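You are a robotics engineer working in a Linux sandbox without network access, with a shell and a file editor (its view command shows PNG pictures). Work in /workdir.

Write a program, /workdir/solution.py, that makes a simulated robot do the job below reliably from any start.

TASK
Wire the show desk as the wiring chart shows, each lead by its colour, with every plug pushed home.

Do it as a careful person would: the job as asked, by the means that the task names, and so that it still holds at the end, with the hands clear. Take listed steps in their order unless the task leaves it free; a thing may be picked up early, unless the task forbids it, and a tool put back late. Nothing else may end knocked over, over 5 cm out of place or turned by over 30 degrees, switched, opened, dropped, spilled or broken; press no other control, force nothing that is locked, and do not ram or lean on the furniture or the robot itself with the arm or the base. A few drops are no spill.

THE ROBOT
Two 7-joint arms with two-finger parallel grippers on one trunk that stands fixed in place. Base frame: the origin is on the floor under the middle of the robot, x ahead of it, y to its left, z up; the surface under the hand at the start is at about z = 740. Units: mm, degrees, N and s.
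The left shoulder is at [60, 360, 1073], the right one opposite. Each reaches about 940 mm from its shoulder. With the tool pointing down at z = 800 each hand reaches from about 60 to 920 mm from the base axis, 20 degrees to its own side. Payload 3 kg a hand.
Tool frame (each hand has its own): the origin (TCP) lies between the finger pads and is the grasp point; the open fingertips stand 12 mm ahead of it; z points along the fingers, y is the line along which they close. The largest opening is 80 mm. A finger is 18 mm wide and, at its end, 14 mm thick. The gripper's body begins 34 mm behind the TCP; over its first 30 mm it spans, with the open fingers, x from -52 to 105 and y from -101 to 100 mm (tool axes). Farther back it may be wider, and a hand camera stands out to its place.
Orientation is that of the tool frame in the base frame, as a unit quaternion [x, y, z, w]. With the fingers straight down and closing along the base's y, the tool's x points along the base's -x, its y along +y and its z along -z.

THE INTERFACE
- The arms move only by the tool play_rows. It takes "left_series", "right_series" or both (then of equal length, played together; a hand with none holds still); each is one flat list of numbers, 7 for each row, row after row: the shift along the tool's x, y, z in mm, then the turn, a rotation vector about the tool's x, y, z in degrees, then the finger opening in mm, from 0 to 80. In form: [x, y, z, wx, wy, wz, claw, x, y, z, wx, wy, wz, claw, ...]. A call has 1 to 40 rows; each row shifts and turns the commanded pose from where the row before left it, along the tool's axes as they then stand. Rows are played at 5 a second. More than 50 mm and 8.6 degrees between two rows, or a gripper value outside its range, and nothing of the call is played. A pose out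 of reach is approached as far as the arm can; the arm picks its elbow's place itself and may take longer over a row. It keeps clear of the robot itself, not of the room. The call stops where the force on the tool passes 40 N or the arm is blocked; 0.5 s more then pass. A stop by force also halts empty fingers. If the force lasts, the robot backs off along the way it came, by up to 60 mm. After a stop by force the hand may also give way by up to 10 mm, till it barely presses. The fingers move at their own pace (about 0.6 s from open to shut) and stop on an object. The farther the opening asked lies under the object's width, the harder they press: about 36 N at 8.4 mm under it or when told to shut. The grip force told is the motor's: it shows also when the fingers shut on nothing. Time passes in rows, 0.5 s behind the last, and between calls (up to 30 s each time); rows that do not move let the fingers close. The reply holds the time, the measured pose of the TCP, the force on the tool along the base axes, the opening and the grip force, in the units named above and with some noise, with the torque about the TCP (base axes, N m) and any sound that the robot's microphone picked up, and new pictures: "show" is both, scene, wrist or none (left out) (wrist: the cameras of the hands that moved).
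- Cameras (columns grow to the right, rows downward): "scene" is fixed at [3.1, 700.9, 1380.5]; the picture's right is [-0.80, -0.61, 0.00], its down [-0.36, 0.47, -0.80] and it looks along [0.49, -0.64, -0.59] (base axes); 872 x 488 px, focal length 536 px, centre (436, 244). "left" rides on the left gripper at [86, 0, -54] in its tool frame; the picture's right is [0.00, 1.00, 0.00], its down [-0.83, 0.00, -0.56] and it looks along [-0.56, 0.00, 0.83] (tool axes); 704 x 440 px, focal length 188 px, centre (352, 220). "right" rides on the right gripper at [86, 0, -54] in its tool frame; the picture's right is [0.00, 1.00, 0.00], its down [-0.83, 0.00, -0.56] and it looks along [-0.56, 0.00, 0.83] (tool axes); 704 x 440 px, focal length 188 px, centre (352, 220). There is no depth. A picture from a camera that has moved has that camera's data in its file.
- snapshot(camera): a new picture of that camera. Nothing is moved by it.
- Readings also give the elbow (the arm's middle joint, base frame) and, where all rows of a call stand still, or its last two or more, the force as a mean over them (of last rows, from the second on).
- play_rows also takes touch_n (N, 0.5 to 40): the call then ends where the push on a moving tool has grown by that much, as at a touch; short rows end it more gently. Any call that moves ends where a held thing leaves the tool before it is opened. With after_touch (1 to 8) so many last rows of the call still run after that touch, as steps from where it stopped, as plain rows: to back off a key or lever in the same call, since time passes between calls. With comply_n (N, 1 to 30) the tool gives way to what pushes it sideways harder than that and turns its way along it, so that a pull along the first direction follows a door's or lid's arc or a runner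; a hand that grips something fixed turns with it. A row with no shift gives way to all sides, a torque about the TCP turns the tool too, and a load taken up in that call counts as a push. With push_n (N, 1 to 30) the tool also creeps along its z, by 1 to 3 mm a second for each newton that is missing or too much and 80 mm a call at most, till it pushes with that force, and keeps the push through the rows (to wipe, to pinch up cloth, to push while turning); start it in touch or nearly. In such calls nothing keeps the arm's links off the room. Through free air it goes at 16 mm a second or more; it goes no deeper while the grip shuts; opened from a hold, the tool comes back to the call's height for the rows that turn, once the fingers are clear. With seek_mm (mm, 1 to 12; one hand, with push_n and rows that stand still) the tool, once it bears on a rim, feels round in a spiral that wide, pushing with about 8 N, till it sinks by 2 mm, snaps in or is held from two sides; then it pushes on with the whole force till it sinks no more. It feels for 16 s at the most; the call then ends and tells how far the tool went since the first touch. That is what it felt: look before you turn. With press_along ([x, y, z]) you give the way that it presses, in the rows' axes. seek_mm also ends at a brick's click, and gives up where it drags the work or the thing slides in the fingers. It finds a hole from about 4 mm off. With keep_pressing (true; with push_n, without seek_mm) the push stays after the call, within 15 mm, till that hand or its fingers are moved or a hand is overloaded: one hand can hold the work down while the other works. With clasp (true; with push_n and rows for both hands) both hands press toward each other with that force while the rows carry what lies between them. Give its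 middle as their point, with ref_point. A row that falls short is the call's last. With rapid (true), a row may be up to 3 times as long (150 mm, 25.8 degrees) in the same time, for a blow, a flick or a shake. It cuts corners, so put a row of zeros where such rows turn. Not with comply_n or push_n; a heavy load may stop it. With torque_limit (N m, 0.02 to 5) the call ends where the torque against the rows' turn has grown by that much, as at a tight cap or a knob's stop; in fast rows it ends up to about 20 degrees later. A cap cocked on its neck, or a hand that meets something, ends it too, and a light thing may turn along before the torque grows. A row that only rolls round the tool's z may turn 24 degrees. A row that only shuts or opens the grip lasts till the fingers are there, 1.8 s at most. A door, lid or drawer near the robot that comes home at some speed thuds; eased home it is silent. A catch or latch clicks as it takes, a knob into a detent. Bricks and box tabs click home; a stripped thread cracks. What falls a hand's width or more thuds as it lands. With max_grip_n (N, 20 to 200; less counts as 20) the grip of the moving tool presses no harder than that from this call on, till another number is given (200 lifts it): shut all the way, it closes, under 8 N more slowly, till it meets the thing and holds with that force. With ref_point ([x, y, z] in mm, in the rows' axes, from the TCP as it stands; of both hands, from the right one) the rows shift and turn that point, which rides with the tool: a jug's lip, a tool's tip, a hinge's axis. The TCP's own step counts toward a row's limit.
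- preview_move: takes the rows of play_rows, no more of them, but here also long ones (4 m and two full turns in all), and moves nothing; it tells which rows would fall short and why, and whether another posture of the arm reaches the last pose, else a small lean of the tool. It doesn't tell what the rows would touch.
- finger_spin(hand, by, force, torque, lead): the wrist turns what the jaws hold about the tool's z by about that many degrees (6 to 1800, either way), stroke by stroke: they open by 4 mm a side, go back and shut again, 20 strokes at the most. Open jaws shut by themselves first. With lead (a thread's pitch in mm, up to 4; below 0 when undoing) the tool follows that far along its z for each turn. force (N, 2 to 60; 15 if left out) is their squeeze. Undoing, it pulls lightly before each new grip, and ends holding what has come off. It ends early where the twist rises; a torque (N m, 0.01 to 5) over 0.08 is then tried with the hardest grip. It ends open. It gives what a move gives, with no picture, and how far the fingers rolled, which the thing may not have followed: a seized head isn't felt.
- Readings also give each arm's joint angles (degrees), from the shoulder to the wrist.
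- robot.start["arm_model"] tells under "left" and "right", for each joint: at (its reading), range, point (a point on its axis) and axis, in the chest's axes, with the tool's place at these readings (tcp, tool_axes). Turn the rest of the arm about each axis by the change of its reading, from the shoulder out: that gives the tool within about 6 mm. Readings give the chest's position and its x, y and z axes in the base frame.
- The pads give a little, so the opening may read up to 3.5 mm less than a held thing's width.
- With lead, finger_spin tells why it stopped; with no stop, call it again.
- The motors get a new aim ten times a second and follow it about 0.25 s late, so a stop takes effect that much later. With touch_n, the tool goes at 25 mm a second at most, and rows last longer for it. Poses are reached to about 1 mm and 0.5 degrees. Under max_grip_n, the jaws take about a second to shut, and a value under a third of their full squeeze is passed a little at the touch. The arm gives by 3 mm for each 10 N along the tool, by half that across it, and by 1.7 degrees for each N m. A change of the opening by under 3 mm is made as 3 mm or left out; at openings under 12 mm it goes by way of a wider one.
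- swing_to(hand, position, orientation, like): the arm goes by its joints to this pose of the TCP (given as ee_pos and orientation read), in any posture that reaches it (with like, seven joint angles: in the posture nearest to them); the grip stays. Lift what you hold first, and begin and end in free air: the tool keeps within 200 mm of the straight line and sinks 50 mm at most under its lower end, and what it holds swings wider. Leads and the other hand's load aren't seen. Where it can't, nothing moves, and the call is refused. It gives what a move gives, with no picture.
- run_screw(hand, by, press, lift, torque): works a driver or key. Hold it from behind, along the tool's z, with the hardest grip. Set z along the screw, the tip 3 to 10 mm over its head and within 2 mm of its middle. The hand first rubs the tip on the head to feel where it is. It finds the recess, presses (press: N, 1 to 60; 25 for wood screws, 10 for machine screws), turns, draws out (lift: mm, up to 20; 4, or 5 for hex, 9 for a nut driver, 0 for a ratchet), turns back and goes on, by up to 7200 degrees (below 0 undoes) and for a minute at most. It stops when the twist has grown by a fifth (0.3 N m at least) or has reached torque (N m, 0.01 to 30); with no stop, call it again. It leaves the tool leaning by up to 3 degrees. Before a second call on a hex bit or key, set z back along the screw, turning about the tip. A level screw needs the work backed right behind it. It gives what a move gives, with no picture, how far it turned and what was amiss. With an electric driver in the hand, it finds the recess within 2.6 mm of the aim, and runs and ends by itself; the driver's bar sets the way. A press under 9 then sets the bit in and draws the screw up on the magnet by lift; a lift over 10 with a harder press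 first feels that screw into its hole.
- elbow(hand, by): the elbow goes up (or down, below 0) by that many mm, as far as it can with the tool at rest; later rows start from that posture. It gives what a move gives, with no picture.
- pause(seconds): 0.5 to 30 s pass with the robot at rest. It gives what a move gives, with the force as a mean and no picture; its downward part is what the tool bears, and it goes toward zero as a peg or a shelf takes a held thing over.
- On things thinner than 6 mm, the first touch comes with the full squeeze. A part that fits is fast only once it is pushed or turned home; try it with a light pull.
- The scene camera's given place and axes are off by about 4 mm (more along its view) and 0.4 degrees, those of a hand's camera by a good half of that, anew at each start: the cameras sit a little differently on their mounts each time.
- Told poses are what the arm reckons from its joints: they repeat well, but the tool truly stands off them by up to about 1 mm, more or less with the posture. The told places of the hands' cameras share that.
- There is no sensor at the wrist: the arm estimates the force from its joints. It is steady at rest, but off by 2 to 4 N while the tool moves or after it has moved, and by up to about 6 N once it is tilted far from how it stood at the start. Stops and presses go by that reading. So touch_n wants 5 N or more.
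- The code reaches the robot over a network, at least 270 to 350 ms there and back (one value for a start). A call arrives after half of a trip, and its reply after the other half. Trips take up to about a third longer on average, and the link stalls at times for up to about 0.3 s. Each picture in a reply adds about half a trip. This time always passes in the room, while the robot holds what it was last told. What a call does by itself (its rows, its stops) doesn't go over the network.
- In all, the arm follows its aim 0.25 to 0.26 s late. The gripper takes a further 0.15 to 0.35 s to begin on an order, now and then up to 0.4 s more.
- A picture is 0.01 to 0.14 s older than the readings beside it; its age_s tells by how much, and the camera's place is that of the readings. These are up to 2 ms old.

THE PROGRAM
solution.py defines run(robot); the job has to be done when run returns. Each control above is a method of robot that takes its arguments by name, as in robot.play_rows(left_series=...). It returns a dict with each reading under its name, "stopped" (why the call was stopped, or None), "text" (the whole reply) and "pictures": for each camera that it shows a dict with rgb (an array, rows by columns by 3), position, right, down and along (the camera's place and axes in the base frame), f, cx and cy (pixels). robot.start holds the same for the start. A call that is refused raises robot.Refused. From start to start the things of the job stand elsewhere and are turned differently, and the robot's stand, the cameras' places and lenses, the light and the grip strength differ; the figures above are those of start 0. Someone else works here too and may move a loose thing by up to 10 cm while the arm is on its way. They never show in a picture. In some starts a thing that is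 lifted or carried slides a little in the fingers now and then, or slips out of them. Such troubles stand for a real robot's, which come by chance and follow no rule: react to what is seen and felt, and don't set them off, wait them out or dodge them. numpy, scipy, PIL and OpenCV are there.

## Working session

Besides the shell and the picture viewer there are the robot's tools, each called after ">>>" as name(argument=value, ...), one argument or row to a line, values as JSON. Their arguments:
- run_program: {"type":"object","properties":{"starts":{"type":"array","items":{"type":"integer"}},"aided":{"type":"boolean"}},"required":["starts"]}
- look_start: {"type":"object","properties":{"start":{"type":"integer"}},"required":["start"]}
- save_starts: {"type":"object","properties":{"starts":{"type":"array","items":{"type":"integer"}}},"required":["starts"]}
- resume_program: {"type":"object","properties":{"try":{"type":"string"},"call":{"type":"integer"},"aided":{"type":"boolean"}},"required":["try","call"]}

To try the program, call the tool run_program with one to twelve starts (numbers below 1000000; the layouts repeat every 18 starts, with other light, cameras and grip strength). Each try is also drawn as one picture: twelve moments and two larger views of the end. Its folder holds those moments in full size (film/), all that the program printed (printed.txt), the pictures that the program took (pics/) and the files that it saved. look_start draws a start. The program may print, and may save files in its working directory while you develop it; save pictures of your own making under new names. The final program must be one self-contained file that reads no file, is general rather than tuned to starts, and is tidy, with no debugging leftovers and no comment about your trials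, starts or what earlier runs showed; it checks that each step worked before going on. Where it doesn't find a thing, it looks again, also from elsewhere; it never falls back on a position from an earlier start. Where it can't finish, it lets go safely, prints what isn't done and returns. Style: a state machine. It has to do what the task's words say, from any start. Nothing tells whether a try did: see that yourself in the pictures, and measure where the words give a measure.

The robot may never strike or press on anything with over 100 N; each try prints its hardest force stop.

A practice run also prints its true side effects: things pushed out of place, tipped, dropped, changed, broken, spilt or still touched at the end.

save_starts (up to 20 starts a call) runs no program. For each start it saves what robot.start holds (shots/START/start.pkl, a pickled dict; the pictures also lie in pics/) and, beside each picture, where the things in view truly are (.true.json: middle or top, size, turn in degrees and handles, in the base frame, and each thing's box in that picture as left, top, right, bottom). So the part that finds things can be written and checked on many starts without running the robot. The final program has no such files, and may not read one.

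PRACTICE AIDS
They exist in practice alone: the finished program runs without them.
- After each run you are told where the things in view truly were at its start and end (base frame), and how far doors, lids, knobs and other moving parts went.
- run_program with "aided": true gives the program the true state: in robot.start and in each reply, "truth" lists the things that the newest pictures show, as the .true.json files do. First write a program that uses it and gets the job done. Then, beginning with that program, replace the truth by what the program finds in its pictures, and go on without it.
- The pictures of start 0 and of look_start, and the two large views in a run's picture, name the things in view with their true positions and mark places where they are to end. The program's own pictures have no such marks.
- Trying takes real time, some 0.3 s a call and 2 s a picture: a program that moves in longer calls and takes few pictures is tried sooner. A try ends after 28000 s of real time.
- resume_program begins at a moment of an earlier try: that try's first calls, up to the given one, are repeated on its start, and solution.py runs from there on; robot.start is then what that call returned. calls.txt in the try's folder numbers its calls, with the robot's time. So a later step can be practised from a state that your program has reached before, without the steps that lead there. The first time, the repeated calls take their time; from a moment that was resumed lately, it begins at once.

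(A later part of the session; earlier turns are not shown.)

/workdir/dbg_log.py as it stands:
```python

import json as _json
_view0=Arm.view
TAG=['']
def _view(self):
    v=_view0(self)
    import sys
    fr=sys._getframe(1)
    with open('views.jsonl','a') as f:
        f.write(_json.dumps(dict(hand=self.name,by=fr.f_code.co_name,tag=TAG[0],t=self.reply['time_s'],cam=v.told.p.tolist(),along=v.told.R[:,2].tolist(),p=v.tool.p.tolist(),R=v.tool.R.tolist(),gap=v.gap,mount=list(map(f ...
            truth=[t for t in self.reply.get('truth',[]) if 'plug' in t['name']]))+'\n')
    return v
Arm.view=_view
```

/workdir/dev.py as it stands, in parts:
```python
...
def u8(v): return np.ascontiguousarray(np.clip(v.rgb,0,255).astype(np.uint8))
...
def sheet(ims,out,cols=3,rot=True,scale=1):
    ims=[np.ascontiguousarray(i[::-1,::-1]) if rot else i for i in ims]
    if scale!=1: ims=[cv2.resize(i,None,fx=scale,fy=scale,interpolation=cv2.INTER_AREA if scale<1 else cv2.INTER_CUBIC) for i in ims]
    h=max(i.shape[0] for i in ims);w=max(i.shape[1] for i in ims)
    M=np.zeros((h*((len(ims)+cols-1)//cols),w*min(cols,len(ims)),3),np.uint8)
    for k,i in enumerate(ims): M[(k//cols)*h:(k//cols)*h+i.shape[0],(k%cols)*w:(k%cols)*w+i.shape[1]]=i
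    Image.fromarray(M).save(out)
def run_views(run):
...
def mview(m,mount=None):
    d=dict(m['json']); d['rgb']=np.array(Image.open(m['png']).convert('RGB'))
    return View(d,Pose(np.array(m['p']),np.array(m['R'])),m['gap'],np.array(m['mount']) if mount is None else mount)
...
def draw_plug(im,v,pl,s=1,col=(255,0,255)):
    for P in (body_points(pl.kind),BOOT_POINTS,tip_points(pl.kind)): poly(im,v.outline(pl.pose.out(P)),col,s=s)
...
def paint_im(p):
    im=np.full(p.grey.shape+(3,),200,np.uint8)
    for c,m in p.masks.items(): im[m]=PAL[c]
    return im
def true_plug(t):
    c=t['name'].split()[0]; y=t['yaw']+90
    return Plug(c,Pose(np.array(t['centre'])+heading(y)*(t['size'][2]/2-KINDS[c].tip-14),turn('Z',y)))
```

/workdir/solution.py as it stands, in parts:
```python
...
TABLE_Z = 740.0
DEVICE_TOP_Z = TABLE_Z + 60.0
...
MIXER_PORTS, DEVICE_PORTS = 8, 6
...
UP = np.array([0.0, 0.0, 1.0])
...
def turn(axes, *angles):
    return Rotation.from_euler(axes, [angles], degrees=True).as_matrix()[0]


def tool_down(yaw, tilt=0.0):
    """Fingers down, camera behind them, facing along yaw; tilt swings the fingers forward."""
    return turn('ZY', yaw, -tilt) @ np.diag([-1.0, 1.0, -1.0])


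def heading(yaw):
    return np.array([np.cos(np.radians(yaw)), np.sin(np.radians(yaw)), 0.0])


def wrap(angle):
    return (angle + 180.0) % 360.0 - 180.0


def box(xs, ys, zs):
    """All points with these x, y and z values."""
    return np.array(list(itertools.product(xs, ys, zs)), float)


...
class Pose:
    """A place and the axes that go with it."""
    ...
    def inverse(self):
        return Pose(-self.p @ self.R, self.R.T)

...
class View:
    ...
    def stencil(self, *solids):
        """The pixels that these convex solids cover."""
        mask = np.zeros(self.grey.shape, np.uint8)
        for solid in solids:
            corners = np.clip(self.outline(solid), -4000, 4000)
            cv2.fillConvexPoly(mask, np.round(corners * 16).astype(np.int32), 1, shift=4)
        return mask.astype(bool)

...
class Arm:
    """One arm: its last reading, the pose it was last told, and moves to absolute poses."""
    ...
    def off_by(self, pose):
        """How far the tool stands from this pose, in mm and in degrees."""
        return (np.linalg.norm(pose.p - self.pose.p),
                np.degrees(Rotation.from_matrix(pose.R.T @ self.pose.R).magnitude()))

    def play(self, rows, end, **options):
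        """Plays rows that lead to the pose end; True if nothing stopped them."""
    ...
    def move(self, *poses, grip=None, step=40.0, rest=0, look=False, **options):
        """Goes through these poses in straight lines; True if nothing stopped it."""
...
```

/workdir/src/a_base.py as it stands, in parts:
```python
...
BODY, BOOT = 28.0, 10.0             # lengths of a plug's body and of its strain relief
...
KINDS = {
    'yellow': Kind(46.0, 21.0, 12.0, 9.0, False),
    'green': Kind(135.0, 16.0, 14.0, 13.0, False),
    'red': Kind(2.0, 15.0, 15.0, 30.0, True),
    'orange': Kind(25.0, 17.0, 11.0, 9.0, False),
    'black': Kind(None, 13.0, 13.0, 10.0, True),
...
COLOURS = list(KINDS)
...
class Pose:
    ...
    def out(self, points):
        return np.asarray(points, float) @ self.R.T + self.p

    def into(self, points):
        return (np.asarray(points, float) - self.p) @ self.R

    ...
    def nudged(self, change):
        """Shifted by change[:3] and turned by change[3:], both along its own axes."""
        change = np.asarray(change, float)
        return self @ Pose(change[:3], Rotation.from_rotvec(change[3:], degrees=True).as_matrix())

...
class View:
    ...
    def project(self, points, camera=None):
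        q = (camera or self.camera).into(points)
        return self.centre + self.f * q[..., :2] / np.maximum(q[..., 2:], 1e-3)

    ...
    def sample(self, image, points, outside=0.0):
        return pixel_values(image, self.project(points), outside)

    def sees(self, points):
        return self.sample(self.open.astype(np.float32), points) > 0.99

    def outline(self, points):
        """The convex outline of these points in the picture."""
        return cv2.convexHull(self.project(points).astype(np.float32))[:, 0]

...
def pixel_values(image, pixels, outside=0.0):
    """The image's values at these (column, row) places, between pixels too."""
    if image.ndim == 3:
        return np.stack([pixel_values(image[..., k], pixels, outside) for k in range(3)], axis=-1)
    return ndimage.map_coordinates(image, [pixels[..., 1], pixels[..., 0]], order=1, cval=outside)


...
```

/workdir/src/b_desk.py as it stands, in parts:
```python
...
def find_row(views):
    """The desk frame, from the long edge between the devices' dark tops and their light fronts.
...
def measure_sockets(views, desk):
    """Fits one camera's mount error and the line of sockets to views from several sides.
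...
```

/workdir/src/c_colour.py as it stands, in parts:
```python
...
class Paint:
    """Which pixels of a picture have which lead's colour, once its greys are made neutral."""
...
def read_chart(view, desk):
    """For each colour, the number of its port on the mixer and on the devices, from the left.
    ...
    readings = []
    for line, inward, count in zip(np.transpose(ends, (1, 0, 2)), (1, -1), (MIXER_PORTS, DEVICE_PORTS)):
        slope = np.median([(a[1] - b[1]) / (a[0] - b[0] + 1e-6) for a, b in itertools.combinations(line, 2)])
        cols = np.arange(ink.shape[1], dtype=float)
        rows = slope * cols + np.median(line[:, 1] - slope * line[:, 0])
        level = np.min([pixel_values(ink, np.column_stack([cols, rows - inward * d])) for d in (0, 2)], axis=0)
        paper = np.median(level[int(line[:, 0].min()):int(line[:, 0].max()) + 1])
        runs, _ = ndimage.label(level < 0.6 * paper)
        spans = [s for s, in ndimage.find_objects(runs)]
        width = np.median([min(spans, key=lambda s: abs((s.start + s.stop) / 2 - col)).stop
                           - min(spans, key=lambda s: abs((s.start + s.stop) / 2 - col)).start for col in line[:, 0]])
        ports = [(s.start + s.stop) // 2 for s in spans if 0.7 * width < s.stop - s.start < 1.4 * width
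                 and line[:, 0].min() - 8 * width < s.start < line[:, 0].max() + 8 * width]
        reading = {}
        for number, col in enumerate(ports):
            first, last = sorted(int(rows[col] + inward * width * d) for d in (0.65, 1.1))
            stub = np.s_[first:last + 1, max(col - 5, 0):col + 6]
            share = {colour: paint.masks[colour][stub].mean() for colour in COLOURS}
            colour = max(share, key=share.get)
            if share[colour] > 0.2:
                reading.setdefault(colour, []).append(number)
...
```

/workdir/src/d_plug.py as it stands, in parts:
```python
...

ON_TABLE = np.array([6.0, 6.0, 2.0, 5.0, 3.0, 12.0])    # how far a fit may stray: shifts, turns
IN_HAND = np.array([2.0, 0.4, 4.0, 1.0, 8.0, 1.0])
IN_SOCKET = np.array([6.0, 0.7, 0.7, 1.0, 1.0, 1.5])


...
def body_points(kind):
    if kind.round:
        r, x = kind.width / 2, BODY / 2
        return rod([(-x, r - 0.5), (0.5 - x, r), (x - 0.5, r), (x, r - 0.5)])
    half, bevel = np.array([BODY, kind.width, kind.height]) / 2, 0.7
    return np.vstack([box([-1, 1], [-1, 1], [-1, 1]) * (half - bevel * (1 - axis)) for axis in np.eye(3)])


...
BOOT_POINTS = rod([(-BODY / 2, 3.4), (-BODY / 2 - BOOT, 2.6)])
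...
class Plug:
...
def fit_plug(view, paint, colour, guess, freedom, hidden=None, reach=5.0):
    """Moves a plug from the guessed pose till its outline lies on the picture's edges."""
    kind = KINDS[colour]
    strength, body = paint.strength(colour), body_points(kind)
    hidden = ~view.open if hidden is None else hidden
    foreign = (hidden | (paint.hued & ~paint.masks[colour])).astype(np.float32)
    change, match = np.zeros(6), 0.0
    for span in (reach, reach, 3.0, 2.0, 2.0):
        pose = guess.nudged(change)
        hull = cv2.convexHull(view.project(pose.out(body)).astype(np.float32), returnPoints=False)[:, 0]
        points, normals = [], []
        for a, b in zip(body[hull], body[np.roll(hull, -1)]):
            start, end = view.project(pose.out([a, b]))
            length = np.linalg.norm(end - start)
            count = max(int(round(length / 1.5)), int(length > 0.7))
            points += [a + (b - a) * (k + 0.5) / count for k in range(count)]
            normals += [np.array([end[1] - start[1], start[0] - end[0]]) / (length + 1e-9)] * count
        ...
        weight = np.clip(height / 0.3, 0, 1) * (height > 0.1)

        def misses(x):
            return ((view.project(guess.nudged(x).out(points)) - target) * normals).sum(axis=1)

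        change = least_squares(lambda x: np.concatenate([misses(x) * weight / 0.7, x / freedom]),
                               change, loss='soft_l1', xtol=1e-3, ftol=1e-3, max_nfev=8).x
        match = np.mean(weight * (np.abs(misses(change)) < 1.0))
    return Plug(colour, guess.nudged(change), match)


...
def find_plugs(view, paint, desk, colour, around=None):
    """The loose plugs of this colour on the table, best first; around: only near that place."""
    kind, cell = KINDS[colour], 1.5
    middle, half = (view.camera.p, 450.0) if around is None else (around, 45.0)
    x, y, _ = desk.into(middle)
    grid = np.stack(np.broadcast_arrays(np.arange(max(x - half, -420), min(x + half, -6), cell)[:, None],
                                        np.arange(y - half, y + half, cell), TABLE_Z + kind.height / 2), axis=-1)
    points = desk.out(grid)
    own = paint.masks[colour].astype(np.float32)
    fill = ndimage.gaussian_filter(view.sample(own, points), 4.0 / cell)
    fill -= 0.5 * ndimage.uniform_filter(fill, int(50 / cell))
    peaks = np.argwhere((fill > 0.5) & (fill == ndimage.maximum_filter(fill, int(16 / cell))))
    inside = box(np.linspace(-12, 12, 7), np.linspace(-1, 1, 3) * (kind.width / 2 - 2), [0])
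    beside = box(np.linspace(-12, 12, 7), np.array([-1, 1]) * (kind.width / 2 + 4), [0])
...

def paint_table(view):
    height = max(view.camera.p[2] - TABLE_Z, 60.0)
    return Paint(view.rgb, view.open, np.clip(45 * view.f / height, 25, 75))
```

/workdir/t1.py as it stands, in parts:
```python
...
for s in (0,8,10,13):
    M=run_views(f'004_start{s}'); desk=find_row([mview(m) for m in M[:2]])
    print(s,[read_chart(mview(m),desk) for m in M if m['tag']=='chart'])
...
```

View /workdir/v/a.png

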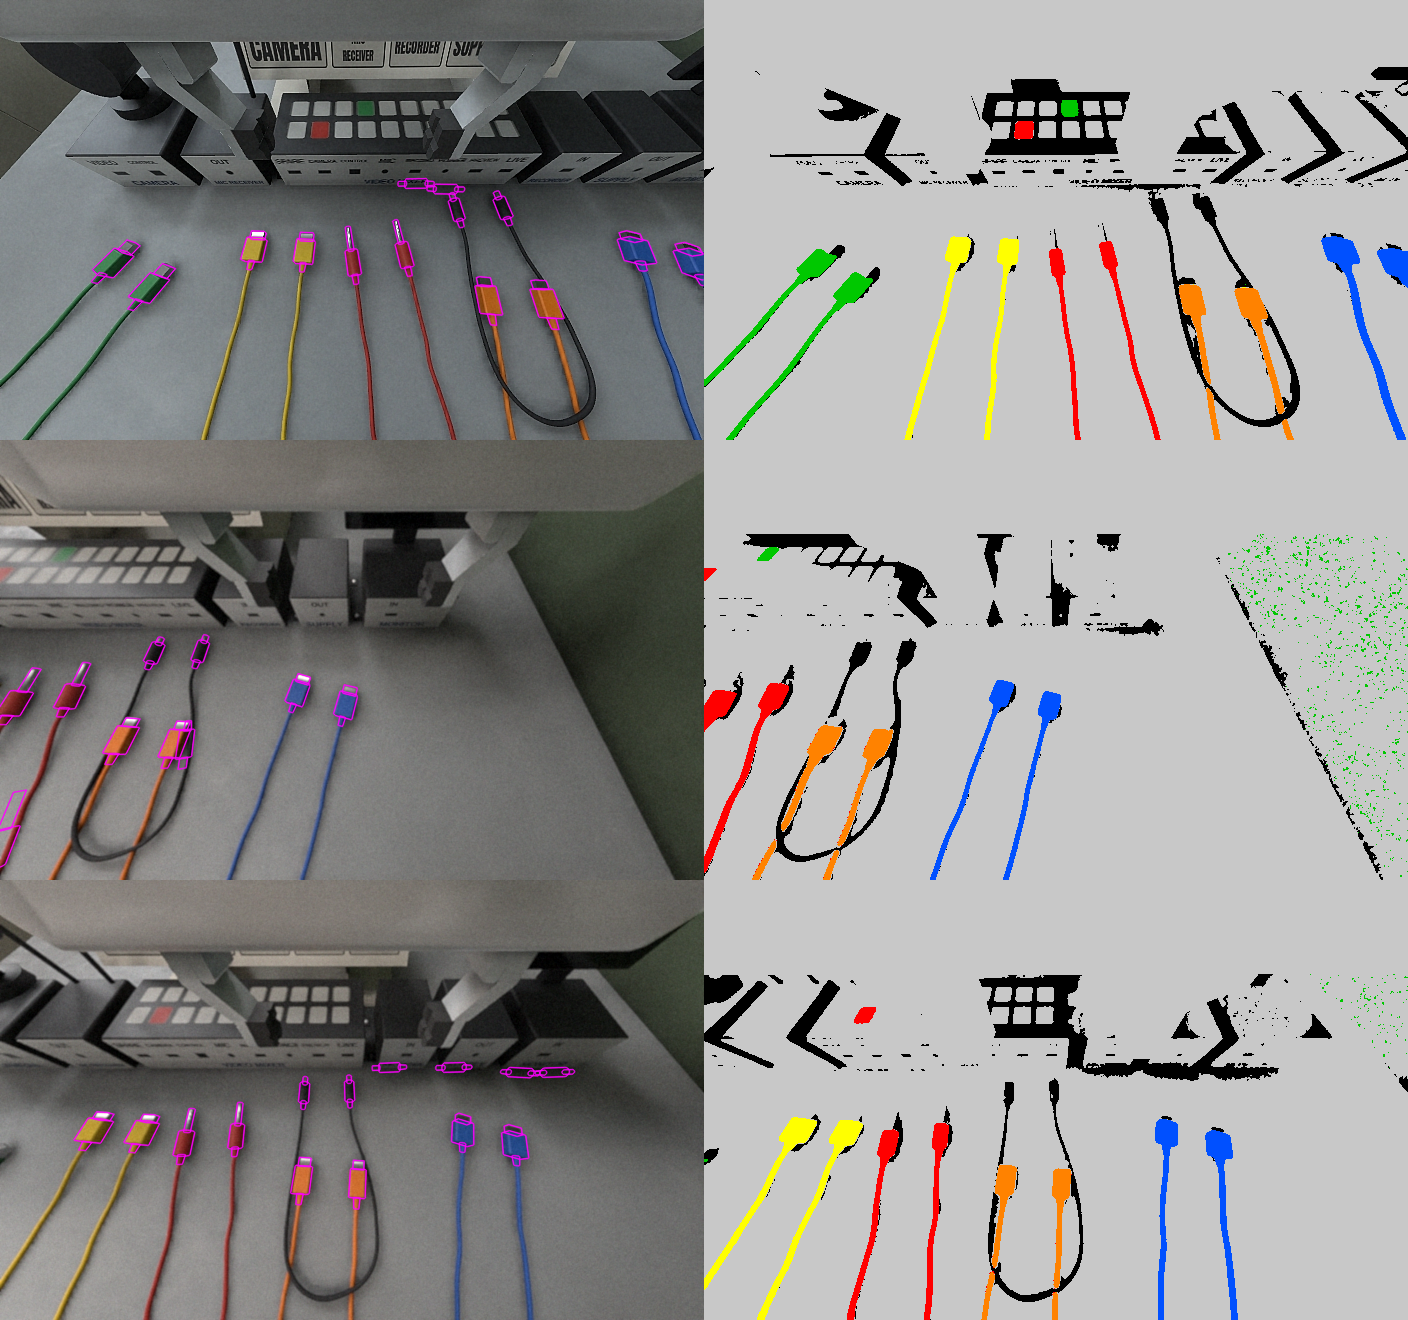

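```bash
cd /workdir; cat > t2.py <<'EOF'
from dev import *
import dev
rows=[]
def edges(v,p,colour,pose,body):
    strength=p.strength(colour)
    hull = cv2.convexHull(v.project(pose.out(body)).astype(np.float32), returnPoints=False)[:, 0]
    P=[];N=[]
    for a, b in zip(body[hull], body[np.roll(hull, -1)]):
        s,e=v.project(pose.out([a,b]));l=np.linalg.norm(e-s);c=int(l/1.5)
        P+=[a+(b-a)*(k+.5)/c for k in range(c)];N+=[np.array([e[1]-s[1],s[0]-e[0]])/(l+1e-9)]*c
    P=np.array(P);N=np.array(N);px=v.project(pose.out(P))
    cov=v.outline(pose.out(BOOT_POINTS))
    ok=np.array([cv2.pointPolygonTest(cov,tuple(map(float,q)),True)<-2 for q in px+N])
    steps=np.arange(-5,5.01,.25);pr=pixel_values(strength,px[:,None]+steps[:,None]*N[:,None]);d=pr[:,:-8]-pr[:,8:];steps=steps[4:-4]
    pk=d.argmax(1);h=d.max(1);near=np.clip(d-.7*h[:,None],0,None)*(abs(steps-steps[pk][:,None])<1.6)
    T=px+N*((near@steps)/(near.sum(1)+1e-9))[:,None]; ok&=h>.25
    return P[ok],N[ok],T[ok]
data={c:[] for c in COLOURS}
for s in (0,8,10,13):
    M=run_views(f'004_start{s}'); desk=find_row([mview(m) for m in M[:2]])
    for h in ('left','right'):
        mount,socks=measure_sockets([mview(m) for m in M if m['tag']=='cal' and m['hand']==h],desk)
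        for m in [m for m in M if m['tag'] in('over','cal') and m['hand']==h]:
            v=mview(m,mount); p=paint_table(v)
            for t in m['truth']:
                T=true_plug(t); k=T.kind
                if t['foot_top_z'][1]>740+k.height+.5 or t['tilt']!=90: continue
                T.pose.p[2]=740+k.height/2
                if not v.sees(T.pose.out(body_points(k)*1.3)).all() or np.linalg.norm(v.camera.p-T.pose.p)>230: continue
                pl=fit_plug(v,p,T.colour,T.pose,np.array([2,2,.01,.01,.01,2]))
                if pl.match<.6: continue
                data[T.colour].append((v,pl.pose,T.pose,(s,h),*edges(v,p,T.colour,pl.pose,body_points(k))))
for c,D in data.items():
    if not D: continue
    k=KINDS[c]; base=np.array([BODY,k.width,k.height]); cams=sorted({d[3] for d in D})
    def f(x):
        sc=1+x[:3]/base
        if k.round: sc[2]=sc[1]
        r=[x[:3]*.01]
        for i,(v,pose,_,cam,P,N,T) in enumerate(D):
            q=x[3+len(cams)+3*i:][:3]; ps=pose.nudged([q[0],q[1],(sc[2]-1)*k.height/2,0,0,q[2]])
            r.append(((v.project(ps.out(P*sc))-T)*N).sum(1)+x[3+cams.index(cam)])
        return np.concatenate(r)
    r=least_squares(f,np.zeros(3+len(cams)+3*len(D)),loss='soft_l1',f_scale=.4,max_nfev=12)
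    off=np.mean([d[2].into(d[1].nudged([r.x[3+len(cams)+3*i],0,0,0,0,0]).p)[0] for i,d in enumerate(D)])
    print(c,len(D),'dims',base+r.x[:3],'swell',np.round(r.x[3:3+len(cams)],2).tolist(),'centre off',round(off,2),'rms',np.median(abs(r.fun)).round(2))
EOF
time python3 t2.py
```

```text
yellow 29 dims [27.  20.4 11.1] swell [0.1, 0.27, 0.27, 0.17] centre off 0.67 rms 0.17
green 8 dims [27.4 15.8 13.2] swell [-0.1, -0.4] centre off 0.45 rms 0.16
red 39 dims [28.2 14.9 15. ] swell [-0.23, -0.23, -0.16, -0.2, -0.25, -0.52, -0.2, -0.33] centre off 0.71 rms 0.11
orange 28 dims [27.5 16.5 10.2] swell [-0.13, -0.13, 0.19, 0.29, -0.08, -0.03, 0.02, 0.01] centre off 0.66 rms 0.18
black 27 dims [28.6 12.5 13. ] swell [-0.03, -0.1, -0.38, -0.16, -0.48, -0.21, -0.28] centre off 36.75 rms 0.16
real	0m30.015s
user	0m32.868s
sys	0m0.635s
```

```bash
cd /workdir; sed -i 's/np.array(\[BODY, kind.width, kind.height\]) \/ 2, 0.7/np.array([BODY, kind.width, kind.height]) \/ 2, 1.3/' src/d_plug.py; cat > t3.py <<'EOF'
from dev import *
ims=[]
for s in (0,10,13,8):
    M=run_views(f'004_start{s}'); desk=find_row([mview(m) for m in M[:2]])
    h='left'
    mount,socks=measure_sockets([mview(m) for m in M if m['tag']=='cal' and m['hand']==h],desk)
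    m=[m for m in M if m['tag']=='over'][0]; v=mview(m,mount); p=paint_table(v)
    T=[true_plug(t) for t in m['truth'] if 'green' in t['name']]
    c=v.project(np.mean([t.pose.p for t in T],0)).astype(int)
    im=cv2.resize(u8(v),None,fx=4,fy=4,interpolation=cv2.INTER_CUBIC); st=cv2.resize(np.repeat(np.clip(p.strength('green')*200+40,0,255).astype(np.uint8)[...,None],3,2),None,fx=4,fy=4,interpolation=cv2.INTER_CUBIC)
    for t in T: draw_plug(st,v,t,4)
    sl=np.s_[max(c[1]-36,0)*4:(c[1]+36)*4,max(c[0]-50,0)*4:(c[0]+50)*4]
    ims+=[im[sl],st[sl]]
    if s in(8,10):
        v=mview([m for m in M if m['tag']=='chart'][1])
        along, height = np.arange(330.0, -330.0, -1.0), np.arange(1150.0, 800.0, -1.0)
        points = desk.out(np.stack(np.broadcast_arrays(200.0, along, height[:, None]), axis=-1))
        rgb=v.sample(v.rgb,points); P=Paint(rgb,v.sees(points),41)
        if s==10: ex=np.hstack([rgb.astype(np.uint8),paint_im(P)])
sheet(ims,'v/a.png',4)
a=np.array(Image.open('v/a.png')); Image.fromarray(np.vstack([a,np.pad(ex,((0,0),(0,a.shape[1]-ex.shape[1]),(0,0)))])).save('v/a.png')
EOF
python3 t3.py
```

```text
(no output)
```

View /workdir/v/a.png

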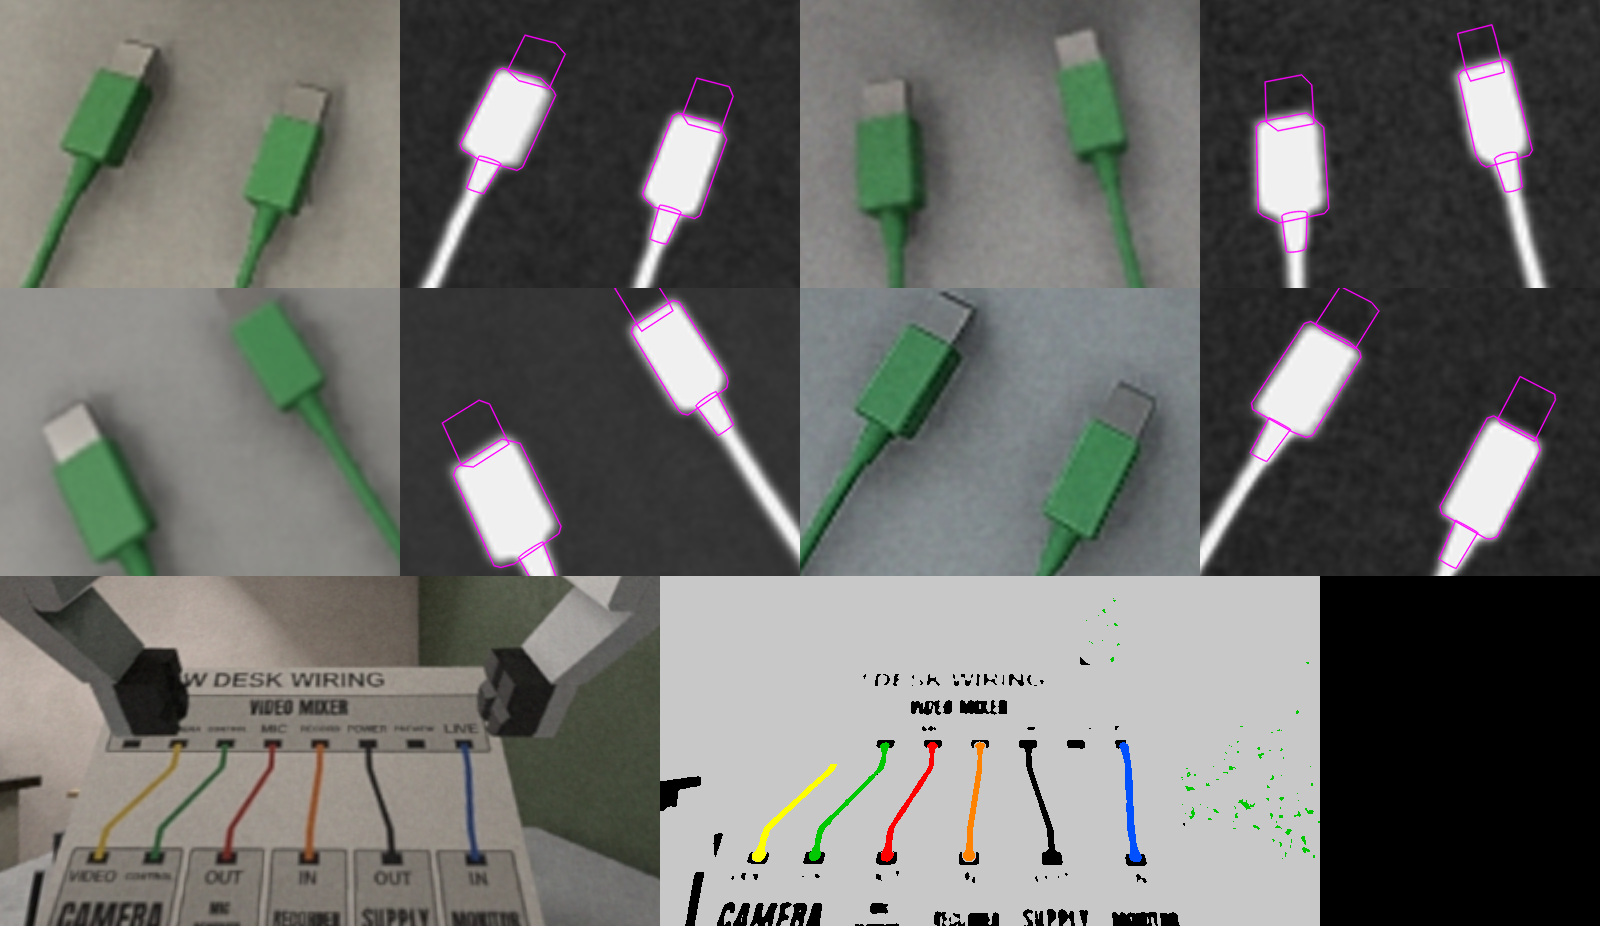

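```bash
cd /workdir; python3 - <<'EOF'
import re
s=open('src/c_colour.py').read()
s=s.replace("""    along, height = np.arange(330.0, -330.0, -1.0), np.arange(1150.0, 800.0, -1.0)
    points = desk.out(np.stack(np.broadcast_arrays(200.0, along, height[:, None]), axis=-1))
    seen = view.sees(points)
    paint = Paint(view.sample(view.rgb, points), seen, 41)
""","""    along, rise = np.arange(340.0, -340.0, -1.0), np.arange(340.0, 0.0, -1.0)[:, None]
    easel = desk.out(np.stack(np.broadcast_arrays(110 + 0.5 * rise, along, DEVICE_TOP_Z + 0.87 * rise), axis=-1))
    paint = Paint(view.sample(view.rgb, easel), view.sees(easel), 41)
""")
s=s.replace("""        spans = [s for s, in ndimage.find_objects(runs)]
        width = np.median([min(spans, key=lambda s: abs((s.start + s.stop) / 2 - col)).stop
                           - min(spans, key=lambda s: abs((s.start + s.stop) / 2 - col)).start for col in line[:, 0]])
        ports = [(s.start + s.stop) // 2 for s in spans if 0.7 * width < s.stop - s.start < 1.4 * width
""","""        width = np.median(np.bincount(runs)[runs[line[:, 0].astype(int)]])
        ports = [(s.start + s.stop) // 2 for s, in ndimage.find_objects(runs)
                 if 0.7 * width < s.stop - s.start < 1.4 * width
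""")
open('src/c_colour.py','w').write(s)
s=open('src/d_plug.py').read()
s=s.replace("""ON_TABLE = np.array([6.0, 6.0, 2.0, 5.0, 3.0, 12.0])    # how far a fit may stray: shifts, turns
IN_HAND = np.array([2.0, 0.4, 4.0, 1.0, 8.0, 1.0])
IN_SOCKET = np.array([6.0, 0.7, 0.7, 1.0, 1.0, 1.5])
""","""ON_TABLE = np.array([6.0, 6.0, 0.3, 2.0, 1.0, 12.0])    # how far a fit may stray: shifts, turns
IN_HAND = np.array([1.0, 0.4, 4.0, 1.0, 8.0, 1.5])
IN_SOCKET = np.array([6.0, 0.7, 0.3, 1.0, 0.5, 1.5])
""")
s=s.replace("change, match = np.zeros(6), 0.0","change, match = np.zeros(7), 0.0      # the pose's change, and the outline's swell in pixels\n    freedom = np.append(freedom, 0.4)")
s=s.replace("pose = guess.nudged(change)","pose = guess.nudged(change[:6])")
s=s.replace("return ((view.project(guess.nudged(x).out(points)) - target) * normals).sum(axis=1)","return ((view.project(guess.nudged(x[:6]).out(points)) - target) * normals).sum(axis=1) + x[6]")
s=s.replace("return Plug(colour, guess.nudged(change), match)","return Plug(colour, guess.nudged(change[:6]), match)")
s=s.replace("min(x + half, -6)","min(x + half, -12)")
s=s.replace("""def paint_table(view):
    height = max(view.camera.p[2] - TABLE_Z, 60.0)
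    return Paint(view.rgb, view.open, np.clip(45 * view.f / height, 25, 75))
""","""def paint_view(view, usable):
    height = max(view.camera.p[2] - TABLE_Z, 60.0)
    return Paint(view.rgb, usable, np.clip(45 * view.f / height, 25, 75))
""")
open('src/d_plug.py','w').write(s)
EOF
cat > src/p_job.py <<'EOF'

# ---------------------------------------------------------------------------------- grasps

TILT = 8.0
GRIP_BACK = 3.0                     # the TCP lies this far behind the middle of a plug's body
CARRY_Z = TABLE_Z + 80.0

HAND_POINTS = np.vstack([
    box([-21, 21], np.linspace(-102, 102, 35), [-34]),
    box([-26, 26], np.linspace(-102, 102, 35), [-50, -90]),
    box([-52], [-30, 0, 30], [-47, -80]),
    box([70, 105], [-16, 16], [-35, -50]),
])


def finger_points(gap):
    return box([-9, 9], np.outer([-1, 1], [gap / 2, gap / 2 + 14]).ravel(), [-8, 12])


def hand_clearance(tool, gap, desk):
    """The least distance of the hand from the devices."""
    x, _, z = desk.into(tool.out(np.vstack([HAND_POINTS, finger_points(gap)]))).T
    return min(np.maximum(-x, z - DEVICE_TOP_Z - 3).min(), np.maximum(42 - x, z - DEVICE_TOP_Z - 100).min())


def plan_grasp(plug, desk):
    """The tool's pose and opening to take this plug, as square to it as the devices allow."""
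    lean = wrap(plug.pose.yaw - desk.yaw)
    for skew, tilt in sorted(itertools.product([0, 6, 12, 18, 24, 30], [TILT, 12, 16]), key=lambda o: o[0] + o[1] / 2):
        yaw = plug.pose.yaw - np.sign(lean) * skew
        gap = (plug.kind.width + 18 * np.sin(np.radians(skew))) / np.cos(np.radians(skew)) + 9
        tool = Pose(plug.pose.p - heading(yaw) * GRIP_BACK, tool_down(yaw, tilt))
        tool.p[2] += TABLE_Z + 1.2 - tool.out(finger_points(gap))[:, 2].min()
        if hand_clearance(tool, gap, desk) > 4:
            return tool, gap
    return None


# ---------------------------------------------------------------------------------- the job

@dataclass
class End:
    """A socket that the chart wants filled."""
    colour: str
    name: str
    arm: Arm
    socket: Pose
    home: bool = False
    tries: int = 0

    @property
    def seat(self):
        """The pose of a plug that is home."""
        return self.socket.nudged([-BODY / 2, 0, 0, 0, 0, 0])


class Job:
    """The state machine: each state is a method that returns the next one."""

    def __init__(self, robot):
        self.robot = robot
        self.arms = [Arm(robot, name) for name in ('left', 'right')]
        self.arm = None             # the arm that is out over the desk
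        self.desk = self.chart = None
        self.ends = []
        self.end = self.plug = self.grasp = self.held = None

    def run(self):
        state = self.find_desk
        while state:
            state = state()

    # ------------------------------------------------------------------ moves

    def above(self, x, y, z, yaw=0.0, tilt=0.0):
        return self.desk @ Pose(np.array([x, y, z], float), tool_down(yaw, tilt))

    def park(self, arm):
        rest = Pose(np.array([420.0, 400.0 * arm.side, 1050.0]), tool_down(0))
        if arm.off_by(rest)[0] > 10:
            arm.move(Pose(np.array([*arm.aim.p[:2], max(arm.aim.p[2], 950.0)]), arm.aim.R), rest)

    def use(self, arm):
        """Makes room for this arm."""
        if arm is not self.arm:
            self.park(self.arms[1] if arm is self.arms[0] else self.arms[0])
            self.arm = arm
        return arm

    def look(self, *poses, **options):
        self.arm.move(*poses, look=True, **options)
        return self.arm.view()

    def paint_loose(self, view):
        """The picture's colours without the plugs that are home."""
        seated = [end.seat.out(np.vstack([body_points(KINDS[end.colour]) * 1.15, BOOT_POINTS]))
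                  for end in self.ends if end.home]
        return paint_view(view, view.open & ~view.stencil(*seated))

    # ------------------------------------------------------------------ states

    def find_desk(self):
        self.desk = find_row([arm.view() for arm in self.arms])
        return self.find_chart

    def find_chart(self):
        self.use(self.arms[0])
        for x, y, z, tilt in ((-90, 20, 1080, 42), (-130, 60, 1050, 40), (-130, -20, 1120, 30)):
            self.chart = read_chart(self.look(self.above(x, y, z, tilt=tilt), grip=80), self.desk)
            if self.chart:
                return self.find_sockets
        print('The chart could not be read.')
        return None

    def find_sockets(self):
        found = {}
        for arm in self.arms[::1]:
            self.use(arm)
            arm.move(self.above(-110, 0, 950, tilt=15))
            views = []
            for y, yaw in ((20, 0), (110, 28), (130, -28), (290, -28), (310, 24)):
                x, shift, _ = -105 * heading(yaw * arm.side)
                views.append(self.look(self.above(x, arm.side * y + shift, TABLE_Z + 105, yaw * arm.side, 22), grip=80))
            arm.mount, found[arm.name] = measure_sockets(views, self.desk)
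        sockets = found['left'] + [s for s in found['right'] if self.desk.into(s.p)[1] < self.desk.into(found['left'][-1].p)[1] - 15]
        along = np.array([self.desk.into(s.p)[1] for s in sockets])
        assert len(sockets) == MIXER_PORTS + DEVICE_PORTS, along
        first = int(np.argmin([np.ptp(np.diff(along[k:k + MIXER_PORTS])) for k in range(DEVICE_PORTS + 1)]))
        mixer, devices = sockets[first:first + MIXER_PORTS], sockets[:first] + sockets[first + MIXER_PORTS:]
        for colour, (on_mixer, on_device) in self.chart.items():
            arm = self.arms[0 if on_device < first else 1]
            for name, socket in (('mixer', mixer[on_mixer]), ('device', devices[on_device])):
                own = min(found[arm.name], key=lambda s: np.linalg.norm(s.p - socket.p))
                self.ends.append(End(colour, name, arm, own if np.linalg.norm(own.p - socket.p) < 5 else socket))
        self.desk = Pose(np.array([*self.desk.out([np.mean([self.desk.into(s.p)[0] for s in sockets]), 0, 0])]), self.desk.R)
        return self.choose

    def choose(self):
        todo = [end for end in self.ends if not end.home and end.tries < 3]
        if not todo:
            return self.finish
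        arm = self.use(self.arm if any(end.arm is self.arm for end in todo) else todo[0].arm)
        todo = [end for end in todo if end.arm is arm]
        view = self.look(self.above(-70, 200 * arm.side, TABLE_Z + 175, tilt=-20), grip=80)
        paint = self.paint_loose(view)
        options = []
        for colour in {end.colour for end in todo}:
            ends = sorted((end for end in todo if end.colour == colour), key=lambda end: end.socket.p[1])
            plugs = sorted(find_plugs(view, paint, self.desk, colour)[:len(ends)], key=lambda plug: plug.pose.p[1])
            options += list(zip(ends, plugs))
        if not options:
            for end in todo:
                end.tries += 1
            return self.choose
        self.end, self.plug = min(options, key=lambda o: o[0].tries * 1000 + np.linalg.norm(o[0].socket.p - o[1].pose.p))
        self.end.tries += 1
        return self.pick

    def pick(self):
        arm, plug = self.arm, self.plug
        yaw = self.desk.yaw + np.clip(wrap(plug.pose.yaw - self.desk.yaw), -90, 90)
        spot = Pose(plug.pose.p + heading(yaw) * 62, tool_down(yaw))
        spot.p[2] = TABLE_Z + 75
        while hand_clearance(spot, 80, self.desk) < 12:
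            spot.p -= 4 * self.desk.R[:, 0]
        view = self.look(Pose(spot.p + 50 * UP, spot.R), spot)
        near = find_plugs(view, self.paint_loose(view), self.desk, plug.colour, plug.pose.p)
        if not near:
            return self.choose
        self.plug = plug = min(near, key=lambda other: np.linalg.norm(other.pose.p - plug.pose.p))
        grasp = plan_grasp(plug, self.desk)
        if grasp is None:
            return self.choose
        tool, gap = grasp
        arm.move(Pose(tool.p + 55 * UP, tool.R), grip=gap)
        arm.move(Pose(tool.p + 8 * UP, tool.R), step=20, rest=1)
        arm.move(Pose(arm.aim.p + (tool.p + 8 * UP - arm.pose.p) - 8 * UP, tool.R), step=4, look=True)
        arm.view()
        arm.move(grip=0, rest=2, look=True)
        arm.view()
        self.held = arm.pose.inverse() @ Pose(np.array([*(arm.pose.p + heading(arm.pose.yaw + 180) * GRIP_BACK)[:2], plug.pose.p[2]]), turn('Z', tool.yaw + 180))
        if abs(arm.gap - (plug.kind.width - 1)) > 2.5:
            arm.move(grip=gap, rest=2)
            arm.move(Pose(tool.p + 60 * UP, tool.R), step=20)
            return self.choose
        return self.carry

    def see_held(self, view):
        """The held plug as the picture shows it."""
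        pads = [view.tool.out(box([-10, 10], side * np.array([view.gap / 2, view.gap / 2 + 14]), [-11, 13])) for side in (-1, 1)]
        hidden = view.stencil(*pads) if self.plug.colour == 'black' else np.zeros_like(view.open)
        return fit_plug(view, paint_view(view, ~hidden), self.plug.colour, view.tool @ self.held, IN_HAND, hidden, 8.0)

    def tool_for(self, standoff):
        """The tool's pose that holds the plug square before its socket, this far from home."""
        return self.end.seat.nudged([-standoff, 0, 0, 0, 0, 0]) @ self.held.inverse()

    def carry(self):
        arm, before = self.arm, self.tool_for(40)
        raised = Pose(np.array([*arm.aim.p[:2], CARRY_Z]), arm.aim.R)
        arm.move(raised, Pose(np.array([*before.p[:2], CARRY_Z]), before.R), step=20)
        if arm.gap < 5:
            return self.choose
        plug = self.see_held(self.look(before, step=12))
        if arm.gap < 5:
            return self.let_go
        self.held = arm.pose.inverse() @ plug.pose
        return self.insert

    def insert(self):
        arm, kind = self.arm, self.plug.kind
        near = self.tool_for(kind.tip + 3)
        arm.move(near, step=8, rest=1)
        arm.move(Pose(arm.aim.p + near.p - arm.pose.p, near.R), look=True)
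        arm.view()
        arm.play([[0.0] * 7] * 10, arm.aim, push_n=28, seek_mm=4, press_along=[float(x) for x in self.end.socket.R[:, 0] @ arm.pose.R], show='wrist')
        arm.view()
        self.snapped = 'snap' in arm.reply['text']
        return self.let_go

    def let_go(self):
        arm = self.arm
        arm.move(grip=self.plug.kind.width + 7, rest=2)
        view = self.look(Pose(arm.aim.p + 50 * UP - 8 * self.desk.R[:, 0], arm.aim.R), step=15)
        self.end.home = self.snapped
        return self.choose

    def finish(self):
        for arm in self.arms:
            self.use(arm)
            self.look(self.above(-70, 200 * arm.side, TABLE_Z + 175, tilt=-20), grip=80)
        self.park(self.arm)
        for end in self.ends:
            if not end.home:
                print(f'Not done: the {end.colour} plug is not home in the {end.name}.')


def run(robot):
    Job(robot).run()
EOF
cat > dbg_job.py <<'EOF'

def _log(*a):
    with open('log.txt','a') as f: f.write(' '.join(str(x) for x in a)+'\n')
np.set_printoptions(precision=1,suppress=True,linewidth=200)
_play0=Arm.play
def _play(self,rows,end,**o):
    ok=_play0(self,rows,end,**o)
    extra=[l for l in self.reply['text'].split('\n') if l.startswith(('heard','the ','stopped')) ]
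    if extra or 'push_n' in o: _log('     !',self.reply['time_s'],self.pose.p,'F',self.force,self.reply.get(self.name+'_mean force'),'gap',self.gap,[e[:110] for e in extra])
    return ok
Arm.play=_play
def _tr(job):
    if job.end is None or 'truth' not in job.arm.reply: return ''
    T=[t for t in job.arm.reply['truth'] if t['name']==job.end.colour+' plug']
    if not T: return ''
    t=min(T,key=lambda t:np.linalg.norm(np.array(t['centre'])-job.arm.pose.p))
    return f"truth {t['centre']} yaw {t['yaw']+90} tilt {t['tilt']}"
_fit0=fit_plug
def fit_plug(view,paint,colour,guess,freedom,*a,**k):
    r=_fit0(view,paint,colour,guess,freedom,*a,**k)
    if freedom is not ON_TABLE:
        d=guess.inverse()@r.pose
        _log('     fit',colour,'d',d.p,Rotation.from_matrix(d.R).as_rotvec(degrees=True),'match %.2f'%r.match,'centre',r.pose.out([(r.kind.tip-10)/2,0,0]),'pitch %.1f'%r.pose.pitch)
    return r
def _run(self):
    state=self.find_desk; n=0
    while state:
        name=state.__name__; TAG[0]=name+(' '+self.end.colour+' '+self.end.name if self.end else '')
        state=state(); a=self.arm; n+=1
        s=f"{a.reply['time_s'] if a else 0} {name}"
        if name=='find_chart': s+=f' {self.chart}'
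        if name=='find_sockets': s+=f' {self.desk.p} '+' '.join(str(x.mount) for x in self.arms)+' '+' '.join(f'{e.colour[:3]}{e.socket.p[:2]}' for e in self.ends)
        if name in('choose','pick') and self.end: s+=f' {self.end.colour} {self.end.name} try{self.end.tries} at {self.plug.pose.p} yaw {self.plug.pose.yaw:.0f} m {self.plug.match:.2f}'
        if a and name not in('choose','find_chart','find_sockets'): s+=f' tcp {a.pose.p} yaw {wrap(a.pose.yaw+180):.1f} tilt {-a.pose.pitch:.1f} gap {a.gap} F {a.force} '+_tr(self)
        _log(s,'->',state.__name__ if state else None)
        if n>250: break
Job.run=_run
EOF
cat > build.sh <<'EOF'
#!/bin/bash
cd /workdir
cat src/[a-y]_*.py > solution.py
if [ "$1" != final ]; then cat dbg_log.py dbg_job.py $2 >> solution.py; fi
python3 -m py_compile solution.py && wc -l solution.py
EOF
chmod +x build.sh; ./build.sh
```

```text
858 solution.py
```

>>> run_program(
  starts=[0,4,8],
  aided=true,
)

```text
start 0: the program ran to its end; ended at 488 s after 207 calls; force stops 6, the hardest at 208 N; side effects: none; picture: runs/005_start0/film.png
truly, at the start (base frame, mm): yellow lead middle [346.0, 232.0, 743.0]; yellow plug middle [472.0, 252.0, 746.0], turned -95.0 degrees; yellow plug middle [467.0, 192.0, 746.0], turned -95.0 degrees; green lead middle [334.0, 414.0, 743.0]; green plug middle [464.0, 411.0, 747.0], turned -105.0 degrees; green plug middle [449.0, 353.0, 747.0], turned -105.0 degrees; red lead middle [343.0, 100.0, 743.0]; red plug middle [473.0, 115.0, 747.0], turned -97.0 degrees; red plug middle [467.0, 56.0, 747.0], turned -97.0 degrees; orange lead middle [263.0, -58.0, 743.0]; orange plug middle [392.0, -38.0, 745.0], turned -94.0 degrees; orange plug middle [382.0, -99.0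, 746.0], turned -96.0 degrees; black lead middle [374.0, -117.0, 743.0]; black plug middle [500.0, -99.0, 746.0], turned -97.0 degrees; black plug middle [497.0, -160.0, 746.0], turned -96.0 degrees; blue lead middle [337.0, -372.0, 743.0]
truly, at the end (base frame, mm): yellow lead middle [423.0, 224.0, 763.0]; yellow plug middle [518.0, 322.0, 746.0], turned -66.0 degrees; yellow plug middle [520.0, 134.0, 746.0], turned -81.0 degrees; green lead middle [417.0, 218.0, 751.0]; green plug middle [499.0, 381.0, 748.0], turned -56.0 degrees; green plug middle [532.0, 102.0, 772.0], turned -90.0 degrees; red lead middle [423.0, 161.0, 755.0]; red plug middle [541.0, 260.0, 772.0], turned -90.0 degrees; red plug middle [541.0, 64.0, 772.0], turned -90.0 degrees; orange lead middle [414.0, -70.0, 755.0]; orange plug middle [530.0, 26.0, 772.0], turned -89.0 degrees; orange plug middle [531.0, -165.0, 772.0], turned -90.0 degrees; black lead middle [422.0, -133.0, 755.0]; black plug middle [531.0, -12.0, 772.0], turned -90.0 degrees; black plug middle [531.0, -255.0, 772.0], turned -90.0 degrees; blue lead middle [424.0, -216.0, 757.0]
Not done: the yellow plug is not home in the device.

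start 4: the program crashed; ended at 42 s after 15 calls; force stops 0; side effects: none; picture: runs/005_start4/film.png
truly, at the start (base frame, mm): yellow lead middle [534.0, 148.0, 743.0]; yellow plug middle [657.0, 113.0, 746.0], turned -119.0 degrees; yellow plug middle [628.0, 61.0, 746.0], turned -119.0 degrees; green lead middle [477.0, 268.0, 743.0]; green plug middle [602.0, 307.0, 747.0], turned -86.0 degrees; green plug middle [606.0, 247.0, 747.0], turned -86.0 degrees; red lead middle [510.0, 20.0, 743.0]; red plug middle [639.0, -6.0, 747.0], turned -115.0 degrees; red plug middle [613.0, -61.0, 747.0], turned -115.0 degrees; orange lead middle [437.0, -325.0, 743.0]; orange plug middle [537.0, -244.0, 745.0], turned -65.0 degrees; orange plug middle [563.0, -299.0, 745.0], turned -65.0 degrees; black lead middle [501.0, -196.0, 743.0]; black plug middle [620.0, -148.0, 746.0], turned -82.0 degrees; black plug middle [629.0, -208.0, 746.0], turned -82.0 degrees; blue lead middle [495.0, -489.0, 743.0]
truly, at the end (base frame, mm): yellow lead middle [534.0, 148.0, 743.0]; yellow plug middle [657.0, 113.0, 746.0], turned -119.0 degrees; yellow plug middle [628.0, 61.0, 746.0], turned -119.0 degrees; green lead middle [477.0, 268.0, 743.0]; green plug middle [602.0, 307.0, 747.0], turned -86.0 degrees; green plug middle [606.0, 247.0, 747.0], turned -86.0 degrees; red lead middle [510.0, 20.0, 743.0]; red plug middle [639.0, -6.0, 747.0], turned -115.0 degrees; red plug middle [613.0, -61.0, 747.0], turned -115.0 degrees; orange lead middle [437.0, -325.0, 743.0]; orange plug middle [537.0, -244.0, 745.0], turned -65.0 degrees; orange plug middle [563.0, -299.0, 745.0], turned -65.0 degrees; black lead middle [501.0, -196.0, 743.0]; black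 plug middle [620.0, -148.0, 746.0], turned -82.0 degrees; black plug middle [629.0, -208.0, 746.0], turned -82.0 degrees; blue lead middle [495.0, -489.0, 743.0]
Traceback (most recent call last):
  File "solution.py", line 808, in run
    Job(robot).run()
    ~~~~~~~~~~~~~~^^
  File "solution.py", line 850, in _run
    state=state(); a=self.arm; n+=1
  File "solution.py", line 696, in find_sockets
    assert len(sockets) == MIXER_PORTS + DEVICE_PORTS, along
           ^^^^^^^^^^^^^^^^^^^^^^^^^^^^^^^^^^^^^^^^^^
AssertionError: [ 347.2  256.2  174.2  136.2   98.2   60.2   22.1  -15.8  -53.8  -91.8 -170.4 -260.3 -350.3]

start 8: the program crashed; ended at 39 s after 15 calls; force stops 0; side effects: none; picture: runs/005_start8/film.png
truly, at the start (base frame, mm): yellow lead middle [375.0, 98.0, 743.0]; yellow plug middle [501.0, 122.0, 746.0], turned -93.0 degrees; yellow plug middle [498.0, 62.0, 746.0], turned -93.0 degrees; green lead middle [361.0, 310.0, 743.0]; green plug middle [488.0, 280.0, 747.0], turned -117.0 degrees; green plug middle [461.0, 226.0, 747.0], turned -117.0 degrees; red lead middle [373.0, -41.0, 743.0]; red plug middle [495.0, 6.0, 747.0], turned -82.0 degrees; red plug middle [503.0, -53.0, 747.0], turned -82.0 degrees; orange lead middle [319.0, -161.0, 743.0]; orange plug middle [445.0, -139.0, 745.0], turned -94.0 degrees; orange plug middle [441.0, -199.0, 745.0], turned -94.0 degrees; black lead middle [431.0, -169.0, 744.0]; black plug middle [552.0, -129.0, 746.0], turned -88.0 degrees; black plug middle [554.0, -190.0, 746.0], turned -88.0 degrees; blue lead middle [368.0, -326.0, 743.0]
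truly, at the end (base frame, mm): yellow lead middle [375.0, 98.0, 743.0]; yellow plug middle [501.0, 122.0, 746.0], turned -93.0 degrees; yellow plug middle [498.0, 62.0, 746.0], turned -93.0 degrees; green lead middle [361.0, 310.0, 743.0]; green plug middle [488.0, 280.0, 747.0], turned -117.0 degrees; green plug middle [461.0, 226.0, 747.0], turned -117.0 degrees; red lead middle [373.0, -41.0, 743.0]; red plug middle [495.0, 6.0, 747.0], turned -82.0 degrees; orange lead middle [319.0, -161.0, 743.0]; orange plug middle [445.0, -139.0, 745.0], turned -94.0 degrees; black lead middle [431.0, -169.0, 744.0]; black plug middle [552.0, -129.0, 746.0], turned -88.0 degrees; black plug middle [554.0, -190.0, 746.0], turned -88.0 degrees; blue lead middle [368.0, -326.0, 743.0]; blue plug middle [497.0, -328.0, 746.0], turned -104.0 degrees; blue plug middle [482.0, -386.0, 746.0], turned -104.0 degrees
Traceback (most recent call last):
  File "solution.py", line 808, in run
    Job(robot).run()
    ~~~~~~~~~~~~~~^^
  File "solution.py", line 850, in _run
    state=state(); a=self.arm; n+=1
  File "solution.py", line 696, in find_sockets
    assert len(sockets) == MIXER_PORTS + DEVICE_PORTS, along
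           ^^^^^^^^^^^^^^^^^^^^^^^^^^^^^^^^^^^^^^^^^^
AssertionError: [ 343.4  252.   169.8  131.8   93.8   55.7   17.7  -20.3  -58.1  -96.  -172.9 -262.9 -353. ]
```

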